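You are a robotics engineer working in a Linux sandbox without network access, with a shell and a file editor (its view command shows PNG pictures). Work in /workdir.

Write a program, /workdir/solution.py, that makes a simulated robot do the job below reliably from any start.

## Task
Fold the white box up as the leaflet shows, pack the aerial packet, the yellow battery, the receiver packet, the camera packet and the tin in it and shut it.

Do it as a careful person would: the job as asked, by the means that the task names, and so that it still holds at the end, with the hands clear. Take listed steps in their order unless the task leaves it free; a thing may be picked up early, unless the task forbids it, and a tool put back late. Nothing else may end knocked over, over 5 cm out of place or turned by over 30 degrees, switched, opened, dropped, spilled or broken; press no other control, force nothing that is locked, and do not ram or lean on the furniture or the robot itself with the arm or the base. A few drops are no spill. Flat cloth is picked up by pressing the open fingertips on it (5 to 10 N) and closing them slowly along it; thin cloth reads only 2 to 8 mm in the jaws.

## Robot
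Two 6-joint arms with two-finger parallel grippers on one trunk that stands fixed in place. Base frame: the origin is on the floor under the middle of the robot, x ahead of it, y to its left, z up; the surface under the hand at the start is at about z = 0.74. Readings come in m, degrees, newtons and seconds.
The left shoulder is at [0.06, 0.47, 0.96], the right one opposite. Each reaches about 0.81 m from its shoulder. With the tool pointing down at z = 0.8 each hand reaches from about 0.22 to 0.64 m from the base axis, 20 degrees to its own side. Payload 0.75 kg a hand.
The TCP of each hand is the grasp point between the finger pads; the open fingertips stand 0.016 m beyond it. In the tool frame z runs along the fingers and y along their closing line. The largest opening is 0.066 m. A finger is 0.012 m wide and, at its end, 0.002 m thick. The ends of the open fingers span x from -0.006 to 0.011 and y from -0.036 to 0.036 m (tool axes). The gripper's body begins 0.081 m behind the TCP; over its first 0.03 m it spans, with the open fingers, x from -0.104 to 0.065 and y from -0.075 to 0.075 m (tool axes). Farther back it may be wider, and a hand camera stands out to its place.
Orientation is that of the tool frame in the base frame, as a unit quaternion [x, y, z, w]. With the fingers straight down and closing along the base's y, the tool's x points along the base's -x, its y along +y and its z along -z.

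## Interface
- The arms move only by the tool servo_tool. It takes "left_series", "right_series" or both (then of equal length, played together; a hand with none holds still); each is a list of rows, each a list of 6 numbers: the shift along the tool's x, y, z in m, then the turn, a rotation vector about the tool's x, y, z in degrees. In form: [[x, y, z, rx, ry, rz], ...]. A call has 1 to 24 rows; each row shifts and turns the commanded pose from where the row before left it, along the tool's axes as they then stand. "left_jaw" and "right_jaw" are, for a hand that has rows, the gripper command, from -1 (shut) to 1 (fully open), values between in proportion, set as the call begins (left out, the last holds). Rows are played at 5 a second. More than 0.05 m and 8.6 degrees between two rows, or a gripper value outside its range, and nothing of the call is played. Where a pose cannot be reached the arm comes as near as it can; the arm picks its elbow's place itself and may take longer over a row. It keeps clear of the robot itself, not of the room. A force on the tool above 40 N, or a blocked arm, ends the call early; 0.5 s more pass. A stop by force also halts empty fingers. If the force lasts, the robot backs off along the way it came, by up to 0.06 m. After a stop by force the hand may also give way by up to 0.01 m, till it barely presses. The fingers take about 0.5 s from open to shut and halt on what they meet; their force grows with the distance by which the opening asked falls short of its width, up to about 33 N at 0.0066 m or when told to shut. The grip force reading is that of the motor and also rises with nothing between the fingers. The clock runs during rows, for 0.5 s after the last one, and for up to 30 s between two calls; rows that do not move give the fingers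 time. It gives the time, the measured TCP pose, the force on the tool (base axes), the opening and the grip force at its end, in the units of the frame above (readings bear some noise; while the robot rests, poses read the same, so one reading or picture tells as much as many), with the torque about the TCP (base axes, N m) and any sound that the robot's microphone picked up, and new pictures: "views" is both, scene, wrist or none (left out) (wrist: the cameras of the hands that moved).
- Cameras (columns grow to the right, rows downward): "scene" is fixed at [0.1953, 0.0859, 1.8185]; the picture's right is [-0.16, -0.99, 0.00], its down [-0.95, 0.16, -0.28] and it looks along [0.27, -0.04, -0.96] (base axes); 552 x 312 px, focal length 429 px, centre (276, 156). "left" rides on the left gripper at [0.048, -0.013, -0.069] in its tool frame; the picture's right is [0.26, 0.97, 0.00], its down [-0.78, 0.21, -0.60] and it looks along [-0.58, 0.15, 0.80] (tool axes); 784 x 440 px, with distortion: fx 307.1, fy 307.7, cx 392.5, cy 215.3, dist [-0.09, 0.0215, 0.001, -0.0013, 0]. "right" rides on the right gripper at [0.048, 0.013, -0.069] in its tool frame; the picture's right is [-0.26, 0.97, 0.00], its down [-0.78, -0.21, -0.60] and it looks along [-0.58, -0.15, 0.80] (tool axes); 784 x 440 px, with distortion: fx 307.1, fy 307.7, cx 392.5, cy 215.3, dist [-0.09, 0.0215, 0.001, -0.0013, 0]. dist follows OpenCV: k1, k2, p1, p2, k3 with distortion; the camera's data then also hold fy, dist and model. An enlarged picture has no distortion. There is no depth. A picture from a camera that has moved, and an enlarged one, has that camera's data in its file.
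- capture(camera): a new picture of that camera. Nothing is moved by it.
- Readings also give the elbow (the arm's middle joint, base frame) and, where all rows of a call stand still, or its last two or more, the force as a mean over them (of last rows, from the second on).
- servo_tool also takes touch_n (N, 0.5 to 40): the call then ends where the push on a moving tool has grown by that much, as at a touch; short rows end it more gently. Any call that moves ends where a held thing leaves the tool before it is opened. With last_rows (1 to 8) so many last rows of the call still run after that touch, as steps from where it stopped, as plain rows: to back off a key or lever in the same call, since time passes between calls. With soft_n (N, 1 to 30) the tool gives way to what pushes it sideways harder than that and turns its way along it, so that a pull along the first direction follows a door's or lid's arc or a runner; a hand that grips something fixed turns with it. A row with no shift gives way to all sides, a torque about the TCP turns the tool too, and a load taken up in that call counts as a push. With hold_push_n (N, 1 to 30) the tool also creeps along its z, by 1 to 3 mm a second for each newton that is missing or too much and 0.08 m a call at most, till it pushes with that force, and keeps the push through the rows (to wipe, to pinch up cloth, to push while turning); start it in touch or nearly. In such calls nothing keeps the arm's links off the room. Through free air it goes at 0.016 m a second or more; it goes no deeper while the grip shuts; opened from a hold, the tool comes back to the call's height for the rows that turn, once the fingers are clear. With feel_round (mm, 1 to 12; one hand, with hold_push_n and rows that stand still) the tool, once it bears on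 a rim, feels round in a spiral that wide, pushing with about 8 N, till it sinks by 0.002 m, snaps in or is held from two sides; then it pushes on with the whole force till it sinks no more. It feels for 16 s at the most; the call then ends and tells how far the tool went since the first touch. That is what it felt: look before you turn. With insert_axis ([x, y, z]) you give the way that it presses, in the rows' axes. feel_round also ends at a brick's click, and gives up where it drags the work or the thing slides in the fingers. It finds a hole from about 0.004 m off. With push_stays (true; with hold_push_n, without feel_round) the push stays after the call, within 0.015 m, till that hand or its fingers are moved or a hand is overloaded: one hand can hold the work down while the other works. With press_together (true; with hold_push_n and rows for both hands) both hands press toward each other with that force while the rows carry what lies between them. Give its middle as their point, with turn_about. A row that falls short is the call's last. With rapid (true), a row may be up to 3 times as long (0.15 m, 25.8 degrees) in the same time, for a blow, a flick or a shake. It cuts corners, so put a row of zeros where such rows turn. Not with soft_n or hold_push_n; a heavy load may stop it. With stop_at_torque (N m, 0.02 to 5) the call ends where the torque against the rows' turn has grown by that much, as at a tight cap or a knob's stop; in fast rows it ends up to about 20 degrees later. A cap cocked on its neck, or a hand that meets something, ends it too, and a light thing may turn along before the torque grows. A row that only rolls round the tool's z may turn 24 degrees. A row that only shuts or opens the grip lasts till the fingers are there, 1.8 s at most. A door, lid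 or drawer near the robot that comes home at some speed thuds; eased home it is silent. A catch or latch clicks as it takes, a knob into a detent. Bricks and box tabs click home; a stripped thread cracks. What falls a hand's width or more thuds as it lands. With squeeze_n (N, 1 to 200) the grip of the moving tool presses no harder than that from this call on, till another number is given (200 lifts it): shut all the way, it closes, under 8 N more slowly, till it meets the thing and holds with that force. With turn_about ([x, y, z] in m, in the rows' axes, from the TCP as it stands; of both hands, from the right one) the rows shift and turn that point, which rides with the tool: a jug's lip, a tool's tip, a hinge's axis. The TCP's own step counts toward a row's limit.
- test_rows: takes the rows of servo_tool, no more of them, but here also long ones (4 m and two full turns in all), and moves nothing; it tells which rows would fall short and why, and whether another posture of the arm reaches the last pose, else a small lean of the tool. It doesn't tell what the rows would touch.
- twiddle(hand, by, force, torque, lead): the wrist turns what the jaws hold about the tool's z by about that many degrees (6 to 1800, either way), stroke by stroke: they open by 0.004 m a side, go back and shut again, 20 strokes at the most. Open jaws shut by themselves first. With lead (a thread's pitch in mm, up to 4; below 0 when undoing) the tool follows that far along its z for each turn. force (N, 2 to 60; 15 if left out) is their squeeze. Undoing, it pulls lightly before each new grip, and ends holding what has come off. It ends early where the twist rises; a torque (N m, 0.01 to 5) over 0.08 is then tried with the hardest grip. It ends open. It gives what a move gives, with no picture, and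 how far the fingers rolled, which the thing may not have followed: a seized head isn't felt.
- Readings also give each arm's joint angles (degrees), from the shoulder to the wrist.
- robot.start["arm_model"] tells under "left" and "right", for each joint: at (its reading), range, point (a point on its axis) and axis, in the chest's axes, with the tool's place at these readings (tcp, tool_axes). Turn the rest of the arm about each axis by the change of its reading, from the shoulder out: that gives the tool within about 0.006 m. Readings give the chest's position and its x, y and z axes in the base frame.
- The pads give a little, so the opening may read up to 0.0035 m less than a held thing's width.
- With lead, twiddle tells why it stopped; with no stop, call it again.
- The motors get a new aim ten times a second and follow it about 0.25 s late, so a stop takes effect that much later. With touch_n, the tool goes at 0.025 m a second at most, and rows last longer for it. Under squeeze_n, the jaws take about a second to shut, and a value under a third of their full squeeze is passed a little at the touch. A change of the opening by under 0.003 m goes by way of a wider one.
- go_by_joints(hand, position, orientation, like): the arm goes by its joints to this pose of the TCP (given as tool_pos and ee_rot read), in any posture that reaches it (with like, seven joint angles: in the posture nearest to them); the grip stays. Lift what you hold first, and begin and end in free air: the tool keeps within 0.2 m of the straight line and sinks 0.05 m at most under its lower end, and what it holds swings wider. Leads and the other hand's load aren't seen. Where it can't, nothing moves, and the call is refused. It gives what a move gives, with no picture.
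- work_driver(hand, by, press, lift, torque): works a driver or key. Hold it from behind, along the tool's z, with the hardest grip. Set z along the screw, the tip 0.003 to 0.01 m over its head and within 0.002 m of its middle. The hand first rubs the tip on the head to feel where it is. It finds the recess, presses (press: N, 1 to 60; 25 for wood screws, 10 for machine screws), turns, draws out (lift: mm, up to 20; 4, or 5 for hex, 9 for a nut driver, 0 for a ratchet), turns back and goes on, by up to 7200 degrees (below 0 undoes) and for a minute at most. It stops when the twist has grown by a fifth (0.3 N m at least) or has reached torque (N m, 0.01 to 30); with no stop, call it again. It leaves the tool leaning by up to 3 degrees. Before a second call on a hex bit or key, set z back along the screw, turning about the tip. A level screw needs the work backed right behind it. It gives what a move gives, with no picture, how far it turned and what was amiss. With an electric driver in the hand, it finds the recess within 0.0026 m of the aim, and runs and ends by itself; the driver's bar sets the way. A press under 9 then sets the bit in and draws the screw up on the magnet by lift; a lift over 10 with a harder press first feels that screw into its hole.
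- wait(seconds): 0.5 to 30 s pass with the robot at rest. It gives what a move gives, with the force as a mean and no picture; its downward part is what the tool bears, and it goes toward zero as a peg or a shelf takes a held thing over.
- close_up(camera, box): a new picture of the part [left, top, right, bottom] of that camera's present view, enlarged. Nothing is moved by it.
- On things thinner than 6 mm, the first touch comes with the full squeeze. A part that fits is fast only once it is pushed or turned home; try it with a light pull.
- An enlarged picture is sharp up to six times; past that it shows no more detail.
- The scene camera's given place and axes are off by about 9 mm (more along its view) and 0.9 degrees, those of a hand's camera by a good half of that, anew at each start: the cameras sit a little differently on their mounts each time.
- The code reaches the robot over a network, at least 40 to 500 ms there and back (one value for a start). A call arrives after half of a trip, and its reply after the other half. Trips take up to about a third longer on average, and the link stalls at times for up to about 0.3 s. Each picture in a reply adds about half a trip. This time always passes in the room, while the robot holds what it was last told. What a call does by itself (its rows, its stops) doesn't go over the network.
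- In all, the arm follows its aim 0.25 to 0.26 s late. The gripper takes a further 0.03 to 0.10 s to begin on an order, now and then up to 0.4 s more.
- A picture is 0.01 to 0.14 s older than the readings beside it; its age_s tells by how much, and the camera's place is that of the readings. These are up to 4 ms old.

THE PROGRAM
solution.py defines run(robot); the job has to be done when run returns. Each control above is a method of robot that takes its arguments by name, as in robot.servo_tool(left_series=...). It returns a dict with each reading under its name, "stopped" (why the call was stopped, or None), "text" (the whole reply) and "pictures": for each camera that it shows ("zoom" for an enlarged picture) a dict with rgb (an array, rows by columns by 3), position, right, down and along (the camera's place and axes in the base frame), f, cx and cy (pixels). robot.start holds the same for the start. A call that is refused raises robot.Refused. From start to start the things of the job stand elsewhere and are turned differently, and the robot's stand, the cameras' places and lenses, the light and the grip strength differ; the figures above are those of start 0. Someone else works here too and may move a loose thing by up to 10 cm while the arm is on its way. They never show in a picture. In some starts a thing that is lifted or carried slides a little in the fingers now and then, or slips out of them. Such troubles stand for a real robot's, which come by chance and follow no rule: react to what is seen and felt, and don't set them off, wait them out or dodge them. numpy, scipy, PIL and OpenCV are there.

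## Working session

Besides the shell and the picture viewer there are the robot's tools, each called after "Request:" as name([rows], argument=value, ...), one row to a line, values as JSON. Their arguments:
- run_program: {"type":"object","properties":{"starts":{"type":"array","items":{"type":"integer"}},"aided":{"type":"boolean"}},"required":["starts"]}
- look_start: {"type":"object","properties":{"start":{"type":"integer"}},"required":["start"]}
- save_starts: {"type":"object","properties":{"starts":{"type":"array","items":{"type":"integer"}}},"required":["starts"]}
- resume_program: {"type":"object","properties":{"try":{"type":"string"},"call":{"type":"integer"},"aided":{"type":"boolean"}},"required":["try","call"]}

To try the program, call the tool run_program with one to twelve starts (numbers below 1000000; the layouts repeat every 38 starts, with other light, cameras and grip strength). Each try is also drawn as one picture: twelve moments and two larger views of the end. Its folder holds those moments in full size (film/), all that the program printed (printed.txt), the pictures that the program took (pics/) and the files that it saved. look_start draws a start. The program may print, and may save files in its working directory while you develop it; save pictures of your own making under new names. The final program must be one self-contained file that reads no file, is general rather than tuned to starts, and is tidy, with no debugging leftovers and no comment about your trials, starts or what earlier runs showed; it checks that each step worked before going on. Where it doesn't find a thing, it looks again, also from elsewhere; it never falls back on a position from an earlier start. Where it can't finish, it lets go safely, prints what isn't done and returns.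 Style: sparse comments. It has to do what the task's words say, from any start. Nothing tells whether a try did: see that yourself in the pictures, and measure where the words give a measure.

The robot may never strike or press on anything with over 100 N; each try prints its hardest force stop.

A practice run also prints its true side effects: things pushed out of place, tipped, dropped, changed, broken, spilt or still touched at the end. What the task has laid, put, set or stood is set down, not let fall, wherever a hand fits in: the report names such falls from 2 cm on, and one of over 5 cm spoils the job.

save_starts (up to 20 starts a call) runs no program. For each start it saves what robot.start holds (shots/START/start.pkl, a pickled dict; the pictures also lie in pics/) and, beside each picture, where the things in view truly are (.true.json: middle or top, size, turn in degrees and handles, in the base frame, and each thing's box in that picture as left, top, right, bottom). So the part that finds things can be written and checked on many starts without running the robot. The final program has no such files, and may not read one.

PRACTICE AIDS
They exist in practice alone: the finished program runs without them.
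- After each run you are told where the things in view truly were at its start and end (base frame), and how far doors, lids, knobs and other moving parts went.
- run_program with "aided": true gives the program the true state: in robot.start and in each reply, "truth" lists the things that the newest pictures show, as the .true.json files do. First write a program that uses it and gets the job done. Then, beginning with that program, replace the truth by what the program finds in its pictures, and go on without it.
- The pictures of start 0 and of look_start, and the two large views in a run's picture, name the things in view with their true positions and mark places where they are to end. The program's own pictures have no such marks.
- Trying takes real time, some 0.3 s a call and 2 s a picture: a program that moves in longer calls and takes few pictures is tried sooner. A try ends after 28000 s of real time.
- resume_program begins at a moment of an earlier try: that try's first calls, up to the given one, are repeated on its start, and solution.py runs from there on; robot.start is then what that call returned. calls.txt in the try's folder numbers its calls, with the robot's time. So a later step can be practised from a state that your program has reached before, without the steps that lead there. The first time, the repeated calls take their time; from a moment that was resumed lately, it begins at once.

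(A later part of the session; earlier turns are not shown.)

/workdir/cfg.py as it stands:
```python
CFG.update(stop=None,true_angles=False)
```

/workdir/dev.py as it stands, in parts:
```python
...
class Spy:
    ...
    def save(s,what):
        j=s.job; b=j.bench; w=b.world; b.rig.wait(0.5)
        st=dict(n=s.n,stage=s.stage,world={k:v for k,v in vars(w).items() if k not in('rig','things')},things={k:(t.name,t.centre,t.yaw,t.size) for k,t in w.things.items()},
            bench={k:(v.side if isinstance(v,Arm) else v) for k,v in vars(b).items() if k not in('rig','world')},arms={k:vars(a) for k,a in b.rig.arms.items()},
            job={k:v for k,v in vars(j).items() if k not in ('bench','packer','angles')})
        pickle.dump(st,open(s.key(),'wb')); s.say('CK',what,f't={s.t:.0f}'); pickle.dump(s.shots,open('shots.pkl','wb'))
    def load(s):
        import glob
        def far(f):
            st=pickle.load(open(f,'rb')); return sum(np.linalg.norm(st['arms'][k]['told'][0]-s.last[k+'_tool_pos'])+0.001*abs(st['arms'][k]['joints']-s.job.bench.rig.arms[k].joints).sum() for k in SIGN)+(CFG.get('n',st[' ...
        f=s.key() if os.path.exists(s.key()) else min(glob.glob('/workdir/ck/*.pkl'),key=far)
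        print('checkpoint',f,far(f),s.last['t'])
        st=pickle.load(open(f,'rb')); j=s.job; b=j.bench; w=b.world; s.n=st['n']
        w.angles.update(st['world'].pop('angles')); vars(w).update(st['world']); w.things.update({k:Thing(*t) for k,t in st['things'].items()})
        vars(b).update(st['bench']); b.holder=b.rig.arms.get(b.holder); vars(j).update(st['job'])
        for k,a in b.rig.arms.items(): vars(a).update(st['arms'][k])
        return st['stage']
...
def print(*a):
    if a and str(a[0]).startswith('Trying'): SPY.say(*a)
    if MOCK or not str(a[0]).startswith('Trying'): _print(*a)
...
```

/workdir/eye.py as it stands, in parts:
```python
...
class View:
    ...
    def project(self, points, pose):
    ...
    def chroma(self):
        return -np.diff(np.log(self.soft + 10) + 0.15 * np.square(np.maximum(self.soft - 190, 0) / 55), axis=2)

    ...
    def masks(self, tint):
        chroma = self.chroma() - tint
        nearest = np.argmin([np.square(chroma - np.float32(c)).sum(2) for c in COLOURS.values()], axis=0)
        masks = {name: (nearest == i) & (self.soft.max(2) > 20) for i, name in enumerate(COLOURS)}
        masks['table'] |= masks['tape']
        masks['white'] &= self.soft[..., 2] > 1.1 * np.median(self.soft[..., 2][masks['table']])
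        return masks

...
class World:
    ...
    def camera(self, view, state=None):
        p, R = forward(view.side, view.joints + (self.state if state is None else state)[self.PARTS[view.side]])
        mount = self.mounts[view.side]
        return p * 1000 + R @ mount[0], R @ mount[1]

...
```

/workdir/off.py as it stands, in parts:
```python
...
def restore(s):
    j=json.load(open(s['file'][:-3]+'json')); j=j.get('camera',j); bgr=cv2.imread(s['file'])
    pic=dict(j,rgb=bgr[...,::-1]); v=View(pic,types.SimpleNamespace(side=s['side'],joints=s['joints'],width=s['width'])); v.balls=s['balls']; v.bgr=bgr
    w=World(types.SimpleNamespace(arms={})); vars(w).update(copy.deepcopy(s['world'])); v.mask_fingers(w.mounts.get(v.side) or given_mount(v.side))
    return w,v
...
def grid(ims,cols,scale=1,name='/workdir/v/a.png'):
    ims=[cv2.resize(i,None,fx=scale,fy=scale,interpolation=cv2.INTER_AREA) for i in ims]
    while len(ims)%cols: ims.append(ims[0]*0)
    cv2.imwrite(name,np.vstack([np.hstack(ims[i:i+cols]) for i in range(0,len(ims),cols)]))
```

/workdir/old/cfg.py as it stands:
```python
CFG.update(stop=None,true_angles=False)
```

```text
truly, at the start (base frame, m): white box middle [0.38, 0.049, 0.741], turned 0.0 degrees; aerial packet middle [0.41, 0.491, 0.751], turned 1.0 degrees; white box inside top [0.38, 0.051, 0.743], turned 0.0 degrees; yellow battery middle [0.355, -0.265, 0.75], turned 160.0 degrees; receiver packet middle [0.634, 0.43, 0.75], turned -98.0 degrees; camera packet middle [0.463, 0.415, 0.751], turned 157.0 degrees; tin middle [0.563, -0.208, 0.751], turned -25.0 degrees; white box wall top middle [0.379, -0.084, 0.741], turned to -0.0 degrees (shut 90.0, open 0.0); white box front wall middle [0.379, -0.056, 0.741], turned to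 -0.0 degrees (shut 90.0, open 0.0); white box inner wall middle [0.378, -0.111, 0.741], turned to -0.0 degrees (shut 90.0, open 0.0); white box left front ear middle [0.253, -0.057, 0.741], turned to -0.0 degrees (shut 90.0, open 0.0); white box left side middle [0.254, 0.051, 0.741], turned to 0.0 degrees (shut 90.0, open 0.0); white box right front ear middle [0.504, -0.059, 0.741], turned to -0.0 degrees (shut 90.0, open 0.0); white box lid middle [0.382, 0.256, 0.741], turned to 0.0 degrees (shut 90.0, open 0.0); white box right side middle [0.505, 0.048, 0.741], turned to 0.0 degrees (shut 90.0, open 0.0); white box back wall middle [0.381, 0.155, 0.741], turned to -0.0 degrees (shut 90.0, open 0.0)
truly, at the end (base frame, m): white box middle [0.38, 0.049, 0.741], turned 0.0 degrees; aerial packet middle [0.41, 0.491, 0.751], turned 1.0 degrees; white box inside top [0.38, 0.051, 0.743], turned 0.0 degrees; yellow battery middle [0.355, -0.265, 0.75], turned 160.0 degrees; receiver packet middle [0.634, 0.43, 0.75], turned -98.0 degrees; camera packet middle [0.463, 0.415, 0.751], turned 157.0 degrees; tin middle [0.563, -0.208, 0.751], turned -25.0 degrees; white box lid middle [0.382, 0.256, 0.741], turned to 0.0 degrees (shut 90.0, open 0.0); white box lid flap middle [0.382, 0.352, 0.741], turned to 0.0 degrees (shut 90.0, open 0.0); white box left lid wing middle [0.266, 0.26, 0.741], turned to 0.0 degrees (shut 90.0, open 0.0); white box back wall middle [0.381, 0.155, 0.741], turned to -0.0 degrees (shut 90.0, open 0.0); white box right lid wing middle [0.497, 0.258, 0.741], turned to 0.0 degrees (shut 90.0, open 0.0); white box inner wall middle [0.378, -0.111, 0.741], turned to -0.0 degrees (shut 90.0, open 0.0); white box left back ear middle [0.255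, 0.156, 0.741], turned to 0.0 degrees (shut 90.0, open 0.0); white box wall top middle [0.379, -0.084, 0.741], turned to -0.0 degrees (shut 90.0, open 0.0); white box right back ear middle [0.506, 0.154, 0.741], turned to 0.0 degrees (shut 90.0, open 0.0)
truly, parts that move: white box wall top turns from 90 (shut) to 0 (open) degrees: -0 at the start, -0 to -0 on the way, -0 at the end; white box front wall turns from 90 (shut) to 0 (open) degrees: -0 at the start, -0 to -0 on the way, -0 at the end; white box inner wall turns from 90 (shut) to 0 (open) degrees: -0 at the start, -0 to -0 on the way, -0 at the end; white box left front ear turns from 90 (shut) to 0 (open) degrees: -0 at the start, -0 to -0 on the way, -0 at the end; white box left side turns from 90 (shut) to 0 (open) degrees: 0 at the start, 0 to 0 on the way, 0 at the end; white box right front ear turns from 90 (shut) to 0 (open) degrees: -0 at the start, -0 to -0 on the way, -0 at the end; white box lid turns from 90 (shut) to 0 (open) degrees: 0 at the start, 0 to 0 on the way, 0 at the end; white box right side turns from 90 (shut) to 0 (open) degrees: 0 at the start, 0 to 0 on the way, 0 at the end
  45 FAILED PicklingError("Can't pickle <class '<run_path>.View'>: import of module '<run_path>' failed") save:2127 < run:2225

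start 64: the program ran to its end; ended at 66 s after 42 calls; force stops 0; side effects: none; picture: runs/064_start64/film.png
truly, at the start (base frame, m): white box middle [0.294, -0.151, 0.741], turned -22.0 degrees; aerial packet middle [0.472, 0.209, 0.751], turned 12.0 degrees; white box inside top [0.294, -0.149, 0.743], turned -22.0 degrees; yellow battery middle [0.441, -0.319, 0.75], turned -111.0 degrees; receiver packet middle [0.291, 0.215, 0.75], turned -5.0 degrees; camera packet middle [0.357, 0.326, 0.751], turned 90.0 degrees; tin middle [0.381, -0.508, 0.751], turned -109.0 degrees; white box lid middle [0.371, 0.041, 0.741], turned to 0.0 degrees (shut 90.0, open 0.0); white box left lid wing middle [0.265, 0.087, 0.741], turned to 0.0 degrees (shut 90.0, open 0.0); white box lid flap middle [0.406, 0.13, 0.741], turned to 0.0 degrees (shut 90.0, open 0.0); white box back wall middle [0.333, -0.053, 0.741], turned to -0.0 degrees (shut 90.0, open 0.0); white box right lid wing middle [0.479, 0.0, 0.741], turned to 0.0 degrees (shut 90.0, open 0.0); white box left back ear middle [0.216, -0.006, 0.741], turned to 0.0 degrees (shut 90.0, open 0.0); white box right back ear middle [0.449, -0.1, 0.741], turned to 0.0 degrees (shut 90.0, open 0.0); white box right front ear middle [0.37, -0.297, 0.741], turned to -0.0 degrees (shut 90.0, open 0.0); white box right side middle [0.41, -0.198, 0.741], turned to 0.0 degrees (shut 90.0, open 0.0)
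truly, at the end (base frame, m): white box middle [0.294, -0.151, 0.741], turned -22.0 degrees; aerial packet middle [0.472, 0.209, 0.751], turned 12.0 degrees; white box inside top [0.294, -0.149, 0.743], turned -22.0 degrees; yellow battery middle [0.441, -0.319, 0.75], turned -111.0 degrees; receiver packet middle [0.291, 0.215, 0.75], turned -5.0 degrees; camera packet middle [0.357, 0.326, 0.751], turned 90.0 degrees; tin middle [0.381, -0.508, 0.751], turned -109.0 degrees; white box right front ear middle [0.37, -0.297, 0.741], turned to -0.0 degrees (shut 90.0, open 0.0); white box right side middle [0.41, -0.198, 0.741], turned to 0.0 degrees (shut 90.0, open 0.0); white box front wall middle [0.254, -0.249, 0.741], turned to -0.0 degrees (shut 90.0, open 0.0); white box wall top middle [0.244, -0.274, 0.741], turned to -0.0 degrees (shut 90.0, open 0.0); white box inner wall middle [0.234, -0.299, 0.741], turned to -0.0 degrees (shut 90.0, open 0.0); white box lid flap middle [0.406, 0.13, 0.741], turned to 0.0 degrees (shut 90.0, open 0.0); white box right back ear middle [0.449, -0.1, 0.741], turned to 0.0 degrees (shut 90.0, open 0.0); white box left lid wing middle [0.265, 0.087, 0.741], turned to 0.0 degrees (shut 90.0, open 0.0); white box back wall middle [0.333, -0.053, 0.741], turned to -0.0 degrees (shut 90.0, open 0.0)
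truly, parts that move: white box lid turns from 90 (shut) to 0 (open) degrees: 0 at the start, 0 to 0 on the way, 0 at the end; white box left lid wing turns from 90 (shut) to 0 (open) degrees: 0 at the start, 0 to 0 on the way, 0 at the end; white box lid flap turns from 90 (shut) to 0 (open) degrees: 0 at the start, 0 to 0 on the way, 0 at the end; white box back wall turns from 90 (shut) to 0 (open) degrees: -0 at the start, -0 to -0 on the way, -0 at the end; white box right lid wing turns from 90 (shut) to 0 (open) degrees: 0 at the start, 0 to 0 on the way, 0 at the end; white box left back ear turns from 90 (shut) to 0 (open) degrees: 0 at the start, 0 to 0 on the way, 0 at the end; white box right back ear turns from 90 (shut) to 0 (open) degrees: 0 at the start, 0 to 0 on the way, 0 at the end; white box right front ear turns from 90 (shut) to 0 (open) degrees: -0 at the start, -0 to -0 on the way, -0 at the end
  41 FAILED PicklingError("Can't pickle <class '<run_path>.View'>: import of module '<run_path>' failed") save:2127 < run:2225

start 71: the program ran to its end; ended at 59 s after 42 calls; force stops 0; side effects: none; picture: runs/064_start71/film.png
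truly, at the start (base frame, m): white box middle [0.468, -0.106, 0.741], turned 37.0 degrees; aerial packet middle [0.567, 0.172, 0.751], turned 43.0 degrees; white box inside top [0.467, -0.105, 0.743], turned 37.0 degrees; yellow battery middle [0.334, -0.473, 0.75], turned 159.0 degrees; receiver packet middle [0.339, 0.286, 0.75], turned -27.0 degrees; camera packet middle [0.605, 0.072, 0.751], turned -84.0 degrees; tin middle [0.299, -0.583, 0.751], turned -25.0 degrees; white box left front ear middle [0.434, -0.268, 0.741], turned to -0.0 degrees (shut 90.0, open 0.0); white box left side middle [0.368, -0.182, 0.741], turned to 0.0 degrees (shut 90.0, open 0.0); white box wall top middle [0.549, -0.212, 0.741], turned to -0.0 degrees (shut 90.0, open 0.0); white box front wall middle [0.532, -0.19, 0.741], turned to -0.0 degrees (shut 90.0, open 0.0); white box inner wall middle [0.565, -0.233, 0.741], turned to -0.0 degrees (shut 90.0, open 0.0); white box lid middle [0.343, 0.058, 0.741], turned to 0.0 degrees (shut 90.0, open 0.0); white box lid flap middle [0.285, 0.134, 0.741], turned to 0.0 degrees (shut 90.0, open 0.0); white box right lid wing middle [0.433, 0.13, 0.741], turned to 0.0 degrees (shut 90.0, open 0.0); white box back wall middle [0.404, -0.022, 0.741], turned to -0.0 degrees (shut 90.0, open 0.0)
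truly, at the end (base frame, m): white box middle [0.468, -0.106, 0.741], turned 37.0 degrees; aerial packet middle [0.567, 0.172, 0.751], turned 43.0 degrees; white box inside top [0.467, -0.105, 0.743], turned 37.0 degrees; yellow battery middle [0.334, -0.473, 0.75], turned 159.0 degrees; receiver packet middle [0.339, 0.286, 0.75], turned -27.0 degrees; camera packet middle [0.605, 0.072, 0.751], turned -84.0 degrees; tin middle [0.299, -0.583, 0.751], turned -25.0 degrees; white box left front ear middle [0.434, -0.268, 0.741], turned to -0.0 degrees (shut 90.0, open 0.0); white box left side middle [0.368, -0.182, 0.741], turned to 0.0 degrees (shut 90.0, open 0.0); white box lid flap middle [0.285, 0.134, 0.741], turned to 0.0 degrees (shut 90.0, open 0.0); white box right lid wing middle [0.433, 0.13, 0.741], turned to 0.0 degrees (shut 90.0, open 0.0); white box left back ear middle [0.305, -0.098, 0.741], turned to 0.0 degrees (shut 90.0, open 0.0); white box front wall middle [0.532, -0.19, 0.741], turned to -0.0 degrees (shut 90.0, open 0.0); white box wall top middle [0.549, -0.212, 0.741], turned to -0.0 degrees (shut 90.0, open 0.0); white box lid middle [0.343, 0.058, 0.741], turned to 0.0 degrees (shut 90.0, open 0.0); white box inner wall middle [0.565, -0.233, 0.741], turned to -0.0 degrees (shut 90.0, open 0.0)
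truly, parts that move: white box left front ear turns from 90 (shut) to 0 (open) degrees: -0 at the start, -0 to -0 on the way, -0 at the end; white box left side turns from 90 (shut) to 0 (open) degrees: 0 at the start, 0 to 0 on the way, 0 at the end; white box wall top turns from 90 (shut) to 0 (open) degrees: -0 at the start, -0 to -0 on the way, -0 at the end; white box front wall turns from 90 (shut) to 0 (open) degrees: -0 at the start, -0 to -0 on the way, -0 at the end; white box inner wall turns from 90 (shut) to 0 (open) degrees: -0 at the start, -0 to -0 on the way, -0 at the end; white box lid turns from 90 (shut) to 0 (open) degrees: 0 at the start, 0 to 0 on the way, 0 at the end; white box lid flap turns from 90 (shut) to 0 (open) degrees: 0 at the start, 0 to 0 on the way, 0 at the end; white box right lid wing turns from 90 (shut) to 0 (open) degrees: 0 at the start, 0 to 0 on the way, 0 at the end
  41 FAILED PicklingError("Can't pickle <class '<run_path>.View'>: import of module '<run_path>' failed") save:2127 < run:2225

start 62: the program ran to its end; ended at 72 s after 50 calls; force stops 0; side effects: none; picture: runs/064_start62/film.png
truly, at the start (base frame, m): white box middle [0.412, -0.004, 0.741], turned 156.0 degrees; aerial packet middle [0.514, 0.416, 0.751], turned -180.0 degrees; white box inside top [0.411, -0.006, 0.743], turned 156.0 degrees; yellow battery middle [0.54, -0.279, 0.75], turned 3.0 degrees; receiver packet middle [0.35, 0.418, 0.75], turned -70.0 degrees; camera packet middle [0.561, 0.234, 0.751], turned 0.0 degrees; tin middle [0.528, -0.368, 0.751], turned -152.0 degrees; white box right front ear middle [0.342, 0.145, 0.741], turned to -0.0 degrees (shut 90.0, open 0.0); white box right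 back ear middle [0.254, -0.048, 0.741], turned to 0.0 degrees (shut 90.0, open 0.0); white box right side middle [0.297, 0.048, 0.741], turned to 0.0 degrees (shut 90.0, open 0.0); white box back wall middle [0.368, -0.101, 0.741], turned to -0.0 degrees (shut 90.0, open 0.0); white box right lid wing middle [0.22, -0.147, 0.741], turned to 0.0 degrees (shut 90.0, open 0.0); white box lid middle [0.326, -0.192, 0.741], turned to 0.0 degrees (shut 90.0, open 0.0); white box front wall middle [0.455, 0.092, 0.741], turned to -0.0 degrees (shut 90.0, open 0.0); white box wall top middle [0.467, 0.117, 0.741], turned to -0.0 degrees (shut 90.0, open 0.0); white box inner wall middle [0.478, 0.141, 0.741], turned to -0.0 degrees (shut 90.0, open 0.0)
truly, at the end (base frame, m): white box middle [0.412, -0.004, 0.741], turned 156.0 degrees; aerial packet middle [0.514, 0.416, 0.751], turned -180.0 degrees; white box inside top [0.411, -0.006, 0.743], turned 156.0 degrees; yellow battery middle [0.54, -0.279, 0.75], turned 3.0 degrees; receiver packet middle [0.35, 0.418, 0.75], turned -70.0 degrees; camera packet middle [0.561, 0.234, 0.751], turned 0.0 degrees; tin middle [0.528, -0.368, 0.751], turned -152.0 degrees; white box left lid wing middle [0.43, -0.243, 0.741], turned to 0.0 degrees (shut 90.0, open 0.0); white box lid flap middle [0.286, -0.279, 0.741], turned to 0.0 degrees (shut 90.0, open 0.0); white box lid middle [0.326, -0.192, 0.741], turned to 0.0 degrees (shut 90.0, open 0.0); white box right front ear middle [0.342, 0.145, 0.741], turned to -0.0 degrees (shut 90.0, open 0.0); white box back wall middle [0.368, -0.101, 0.741], turned to -0.0 degrees (shut 90.0, open 0.0); white box left back ear middle [0.482, -0.152, 0.741], turned to 0.0 degrees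 (shut 90.0, open 0.0); white box inner wall middle [0.478, 0.141, 0.741], turned to -0.0 degrees (shut 90.0, open 0.0); white box right lid wing middle [0.22, -0.147, 0.741], turned to 0.0 degrees (shut 90.0, open 0.0); white box wall top middle [0.467, 0.117, 0.741], turned to -0.0 degrees (shut 90.0, open 0.0)
truly, parts that move: white box right front ear turns from 90 (shut) to 0 (open) degrees: -0 at the start, -0 to -0 on the way, -0 at the end; white box right back ear turns from 90 (shut) to 0 (open) degrees: 0 at the start, 0 to 0 on the way, 0 at the end; white box right side turns from 90 (shut) to 0 (open) degrees: 0 at the start, 0 to 0 on the way, 0 at the end; white box back wall turns from 90 (shut) to 0 (open) degrees: -0 at the start, -0 to -0 on the way, -0 at the end; white box right lid wing turns from 90 (shut) to 0 (open) degrees: 0 at the start, 0 to 0 on the way, 0 at the end; white box lid turns from 90 (shut) to 0 (open) degrees: 0 at the start, 0 to 0 on the way, 0 at the end; white box front wall turns from 90 (shut) to 0 (open) degrees: -0 at the start, -0 to -0 on the way, -0 at the end; white box wall top turns from 90 (shut) to 0 (open) degrees: -0 at the start, -0 to -0 on the way, -0 at the end
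  49 FAILED PicklingError("Can't pickle <class '<run_path>.View'>: import of module '<run_path>' failed") save:2127 < run:2225

start 58: the program ran to its end; ended at 296 s after 217 calls; force stops 0; side effects: none; picture: runs/064_start58/film.png
truly, at the start (base frame, m): white box middle [0.342, -0.096, 0.741], turned 26.0 degrees; aerial packet middle [0.391, 0.242, 0.751], turned -58.0 degrees; white box inside top [0.341, -0.094, 0.743], turned 26.0 degrees; yellow battery middle [0.442, -0.307, 0.75], turned -167.0 degrees; receiver packet middle [0.296, 0.43, 0.75], turned 128.0 degrees; camera packet middle [0.288, 0.289, 0.751], turned 160.0 degrees; tin middle [0.53, -0.382, 0.751], turned 85.0 degrees; white box right lid wing middle [0.354, 0.143, 0.741], turned to 0.0 degrees (shut 90.0, open 0.0); white box lid middle [0.252, 0.09, 0.741], turned to -0.0 degrees (shut 90.0, open 0.0); white box right back ear middle [0.409, 0.054, 0.741], turned to 0.0 degrees (shut 90.0, open 0.0); white box back wall middle [0.296, -0.001, 0.741], turned to -0.0 degrees (shut 90.0, open 0.0); white box lid flap middle [0.21, 0.176, 0.741], turned to 0.0 degrees (shut 90.0, open 0.0); white box front wall middle [0.388, -0.191, 0.741], turned to -0.0 degrees (shut 90.0, open 0.0); white box right side middle [0.455, -0.041, 0.741], turned to 0.0 degrees (shut 90.0, open 0.0); white box wall top middle [0.4, -0.215, 0.741], turned to -0.0 degrees (shut 90.0, open 0.0); white box left side middle [0.229, -0.151, 0.741], turned to 0.0 degrees (shut 90.0, open 0.0)
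truly, at the end (base frame, m): white box middle [0.342, -0.096, 0.741], turned 26.0 degrees; aerial packet middle [0.391, 0.242, 0.751], turned -58.0 degrees; white box inside top [0.341, -0.094, 0.743], turned 26.0 degrees; yellow battery middle [0.442, -0.307, 0.75], turned -167.0 degrees; receiver packet middle [0.296, 0.43, 0.75], turned 128.0 degrees; camera packet middle [0.288, 0.289, 0.751], turned 160.0 degrees; tin middle [0.53, -0.382, 0.751], turned 85.0 degrees; white box inner wall middle [0.412, -0.24, 0.741], turned to -0.0 degrees (shut 90.0, open 0.0); white box wall top middle [0.4, -0.215, 0.741], turned to -0.0 degrees (shut 90.0, open 0.0); white box front wall middle [0.388, -0.191, 0.741], turned to -0.0 degrees (shut 90.0, open 0.0); white box left front ear middle [0.276, -0.247, 0.741], turned to -0.0 degrees (shut 90.0, open 0.0); white box right lid wing middle [0.354, 0.143, 0.741], turned to 0.0 degrees (shut 90.0, open 0.0); white box lid flap middle [0.21, 0.176, 0.741], turned to 0.0 degrees (shut 90.0, open 0.0); white box left side middle [0.229, -0.151, 0.741], turned to 0.0 degrees (shut 90.0, open 0.0); white box right front ear middle [0.502, -0.137, 0.741], turned to -0.0 degrees (shut 90.0, open 0.0); white box lid middle [0.252, 0.09, 0.741], turned to -0.0 degrees (shut 90.0, open 0.0)
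truly, parts that move: white box right lid wing turns from 90 (shut) to 0 (open) degrees: 0 at the start, 0 to 0 on the way, 0 at the end; white box lid turns from 90 (shut) to 0 (open) degrees: -0 at the start, -0 to -0 on the way, -0 at the end; white box right back ear turns from 90 (shut) to 0 (open) degrees: 0 at the start, 0 to 0 on the way, 0 at the end; white box back wall turns from 90 (shut) to 0 (open) degrees: -0 at the start, -0 to -0 on the way, -0 at the end; white box lid flap turns from 90 (shut) to 0 (open) degrees: 0 at the start, 0 to 0 on the way, 0 at the end; white box front wall turns from 90 (shut) to 0 (open) degrees: -0 at the start, -0 to -0 on the way, -0 at the end; white box right side turns from 90 (shut) to 0 (open) degrees: 0 at the start, 0 to 0 on the way, 0 at the end; white box wall top turns from 90 (shut) to 0 (open) degrees: -0 at the start, -0 to -0 on the way, -0 at the end
 216 FAILED Trouble('not found: receiver packet') search:1733 < insist:1112 < find:2002 < run:2226

start 51: the program ran to its end; ended at 70 s after 50 calls; force stops 0; side effects: none; picture: runs/064_start51/film.png
truly, at the start (base frame, m): white box middle [0.358, 0.034, 0.741], turned 1.0 degrees; aerial packet middle [0.31, 0.456, 0.751], turned -83.0 degrees; white box inside top [0.358, 0.036, 0.743], turned 1.0 degrees; yellow battery middle [0.54, -0.193, 0.75], turned -65.0 degrees; receiver packet middle [0.563, 0.361, 0.75], turned 23.0 degrees; camera packet middle [0.471, 0.482, 0.751], turned -92.0 degrees; tin middle [0.388, -0.363, 0.751], turned 84.0 degrees; white box lid flap middle [0.351, 0.336, 0.741], turned to 0.0 degrees (shut 90.0, open 0.0); white box lid middle [0.353, 0.24, 0.741], turned to 0.0 degrees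 (shut 90.0, open 0.0); white box left lid wing middle [0.237, 0.241, 0.741], turned to 0.0 degrees (shut 90.0, open 0.0); white box right lid wing middle [0.468, 0.246, 0.741], turned to 0.0 degrees (shut 90.0, open 0.0); white box back wall middle [0.355, 0.14, 0.741], turned to -0.0 degrees (shut 90.0, open 0.0); white box left front ear middle [0.235, -0.076, 0.741], turned to -0.0 degrees (shut 90.0, open 0.0); white box left back ear middle [0.23, 0.136, 0.741], turned to 0.0 degrees (shut 90.0, open 0.0); white box front wall middle [0.36, -0.072, 0.741], turned to -0.0 degrees (shut 90.0, open 0.0); white box wall top middle [0.361, -0.099, 0.741], turned to -0.0 degrees (shut 90.0, open 0.0)
truly, at the end (base frame, m): white box middle [0.358, 0.034, 0.741], turned 1.0 degrees; aerial packet middle [0.31, 0.456, 0.751], turned -83.0 degrees; white box inside top [0.358, 0.036, 0.743], turned 1.0 degrees; yellow battery middle [0.54, -0.193, 0.75], turned -65.0 degrees; receiver packet middle [0.563, 0.361, 0.75], turned 23.0 degrees; camera packet middle [0.471, 0.482, 0.751], turned -92.0 degrees; tin middle [0.388, -0.363, 0.751], turned 84.0 degrees; white box lid middle [0.353, 0.24, 0.741], turned to 0.0 degrees (shut 90.0, open 0.0); white box lid flap middle [0.351, 0.336, 0.741], turned to 0.0 degrees (shut 90.0, open 0.0); white box right lid wing middle [0.468, 0.246, 0.741], turned to 0.0 degrees (shut 90.0, open 0.0); white box left lid wing middle [0.237, 0.241, 0.741], turned to 0.0 degrees (shut 90.0, open 0.0); white box back wall middle [0.355, 0.14, 0.741], turned to -0.0 degrees (shut 90.0, open 0.0); white box inner wall middle [0.361, -0.126, 0.741], turned to -0.0 degrees (shut 90.0, open 0.0); white box wall top middle [0.361, -0.099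, 0.741], turned to -0.0 degrees (shut 90.0, open 0.0); white box right back ear middle [0.481, 0.142, 0.741], turned to 0.0 degrees (shut 90.0, open 0.0); white box left back ear middle [0.23, 0.136, 0.741], turned to 0.0 degrees (shut 90.0, open 0.0)
truly, parts that move: white box lid flap turns from 90 (shut) to 0 (open) degrees: 0 at the start, 0 to 0 on the way, 0 at the end; white box lid turns from 90 (shut) to 0 (open) degrees: 0 at the start, 0 to 0 on the way, 0 at the end; white box left lid wing turns from 90 (shut) to 0 (open) degrees: 0 at the start, 0 to 0 on the way, 0 at the end; white box right lid wing turns from 90 (shut) to 0 (open) degrees: 0 at the start, 0 to 0 on the way, 0 at the end; white box back wall turns from 90 (shut) to 0 (open) degrees: -0 at the start, -0 to -0 on the way, -0 at the end; white box left front ear turns from 90 (shut) to 0 (open) degrees: -0 at the start, -0 to -0 on the way, -0 at the end; white box left back ear turns from 90 (shut) to 0 (open) degrees: 0 at the start, 0 to 0 on the way, 0 at the end; white box front wall turns from 90 (shut) to 0 (open) degrees: -0 at the start, -0 to -0 on the way, -0 at the end
  49 FAILED PicklingError("Can't pickle <class '<run_path>.View'>: import of module '<run_path>' failed") save:2127 < run:2225
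```

```bash
cd /workdir
sed -i "s/for k,v in vars(b).items() if k not in('rig','world')},arms=/for k,v in vars(b).items() if k not in('rig','world','overviews')},props=[(p.name,p.place) for p in b.rig.props],arms=/; s/^        for k,a in b.rig.arms.items(): vars(a).update(st\['arms'\]\[k\])/&\n        b.rig.props=[Prop(*p) for p in st.get('props',[])]/" dev.py; grep -n "props" dev.py | cut -c1-80
cat > t17.py <<'E'
from off import *
ims=[]
for r in ('064_start39','064_start58'):
    S=load(r); L=[s for s in S.values() if s['caller'][-1]=='wide_view' and s['side']=='left'][1:]
    for s in (L[0],L[3]):
        w,v=restore(s); m=v.masks(w.tints['left']); t=[t for t in s['truth'] if t['name']=='receiver packet'][0]
        u=v.project(np.array(t['centre'])*1000,w.camera(v)).astype(int); c=v.chroma()-w.tints['left']
        print(r,s['n'],w.tints['left'].round(2),u,np.median(c[u[1]-8:u[1]+8,u[0]-8:u[0]+8].reshape(-1,2),0).round(2).tolist(),np.median(v.soft[u[1]-8:u[1]+8,u[0]-8:u[0]+8].reshape(-1,3),0))
        o=v.bgr.copy(); o[m['receiver packet']]=(255,0,255); ims+=[v.bgr,o]
grid(ims,4,0.5)
E
python3 t17.py
```

```text
43:            bench={k:(v.side if isinstance(v,Arm) else v) for k,v in vars(b).
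56:        b.rig.props=[Prop(*p) for p in st.get('props',[])]
064_start39 32 [0.2 0.3] [474  31] [0.05999999865889549, 0.019999999552965164] [250.7 219.6 154.7]
064_start39 56 [0.2 0.3] [383  88] [0.12999999523162842, 0.03999999910593033] [244.4 199.7 135.3]
064_start58 32 [0.2 0.3] [463  43] [-0.10000000149011612, 0.11999999731779099] [252.8 238.6 169.3]
064_start58 56 [0.2 0.3] [373  99] [0.05999999865889549, 0.009999999776482582] [252.3 217.1 158.9]
```

View /workdir/v/a.png

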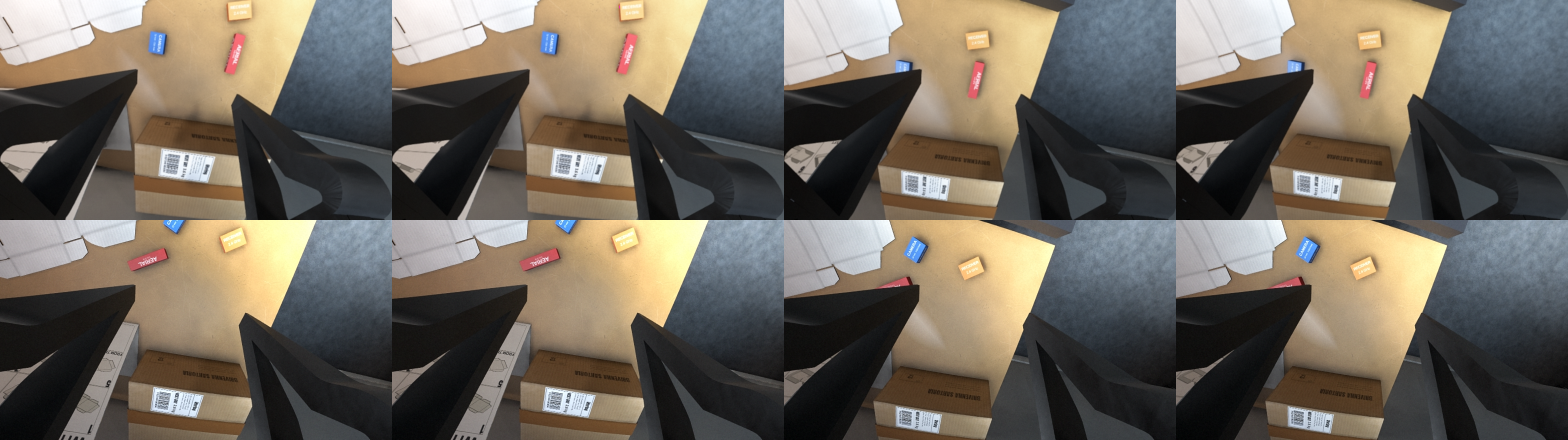

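```bash
cd /workdir && ls && cat cfg.py && cat mk.sh && wc -l core.py box.py eye.py hand.py fold.py pack.py main.py dev.py
```

```text
__pycache__
box.py
cal
cfg.py
ck
core.py
cs.py
dev.py
ed.py
extra.json
eye.py
fold.py
go.sh
hand.py
lg.sh
main.py
mk.sh
mock.py
mont.py
off.py
old
pack.py
pics
pr.py
pr.sh
rl.py
runs
sd.py
shots
solution.py
start0
t10.py
t11.py
t12.py
t13.py
t14.py
t15.py
t16.py
t17.py
t3.py
t4.py
t5.py
t6.py
t7.py
t8.py
t9.py
v
CFG.update(stop=None,true_angles=False)
#!/bin/bash
# joins the modules (and any further files) into solution.py
cd /workdir
cat core.py box.py eye.py hand.py fold.py pack.py main.py "$@" | grep -v -E '^from (core|box|eye|hand|fold|pack|main|dev) import' > solution.py; python3 -m py_compile solution.py
   367 core.py
    52 box.py
   548 eye.py
   349 hand.py
   387 fold.py
   282 pack.py
   104 main.py
   152 dev.py
  2241 total
```

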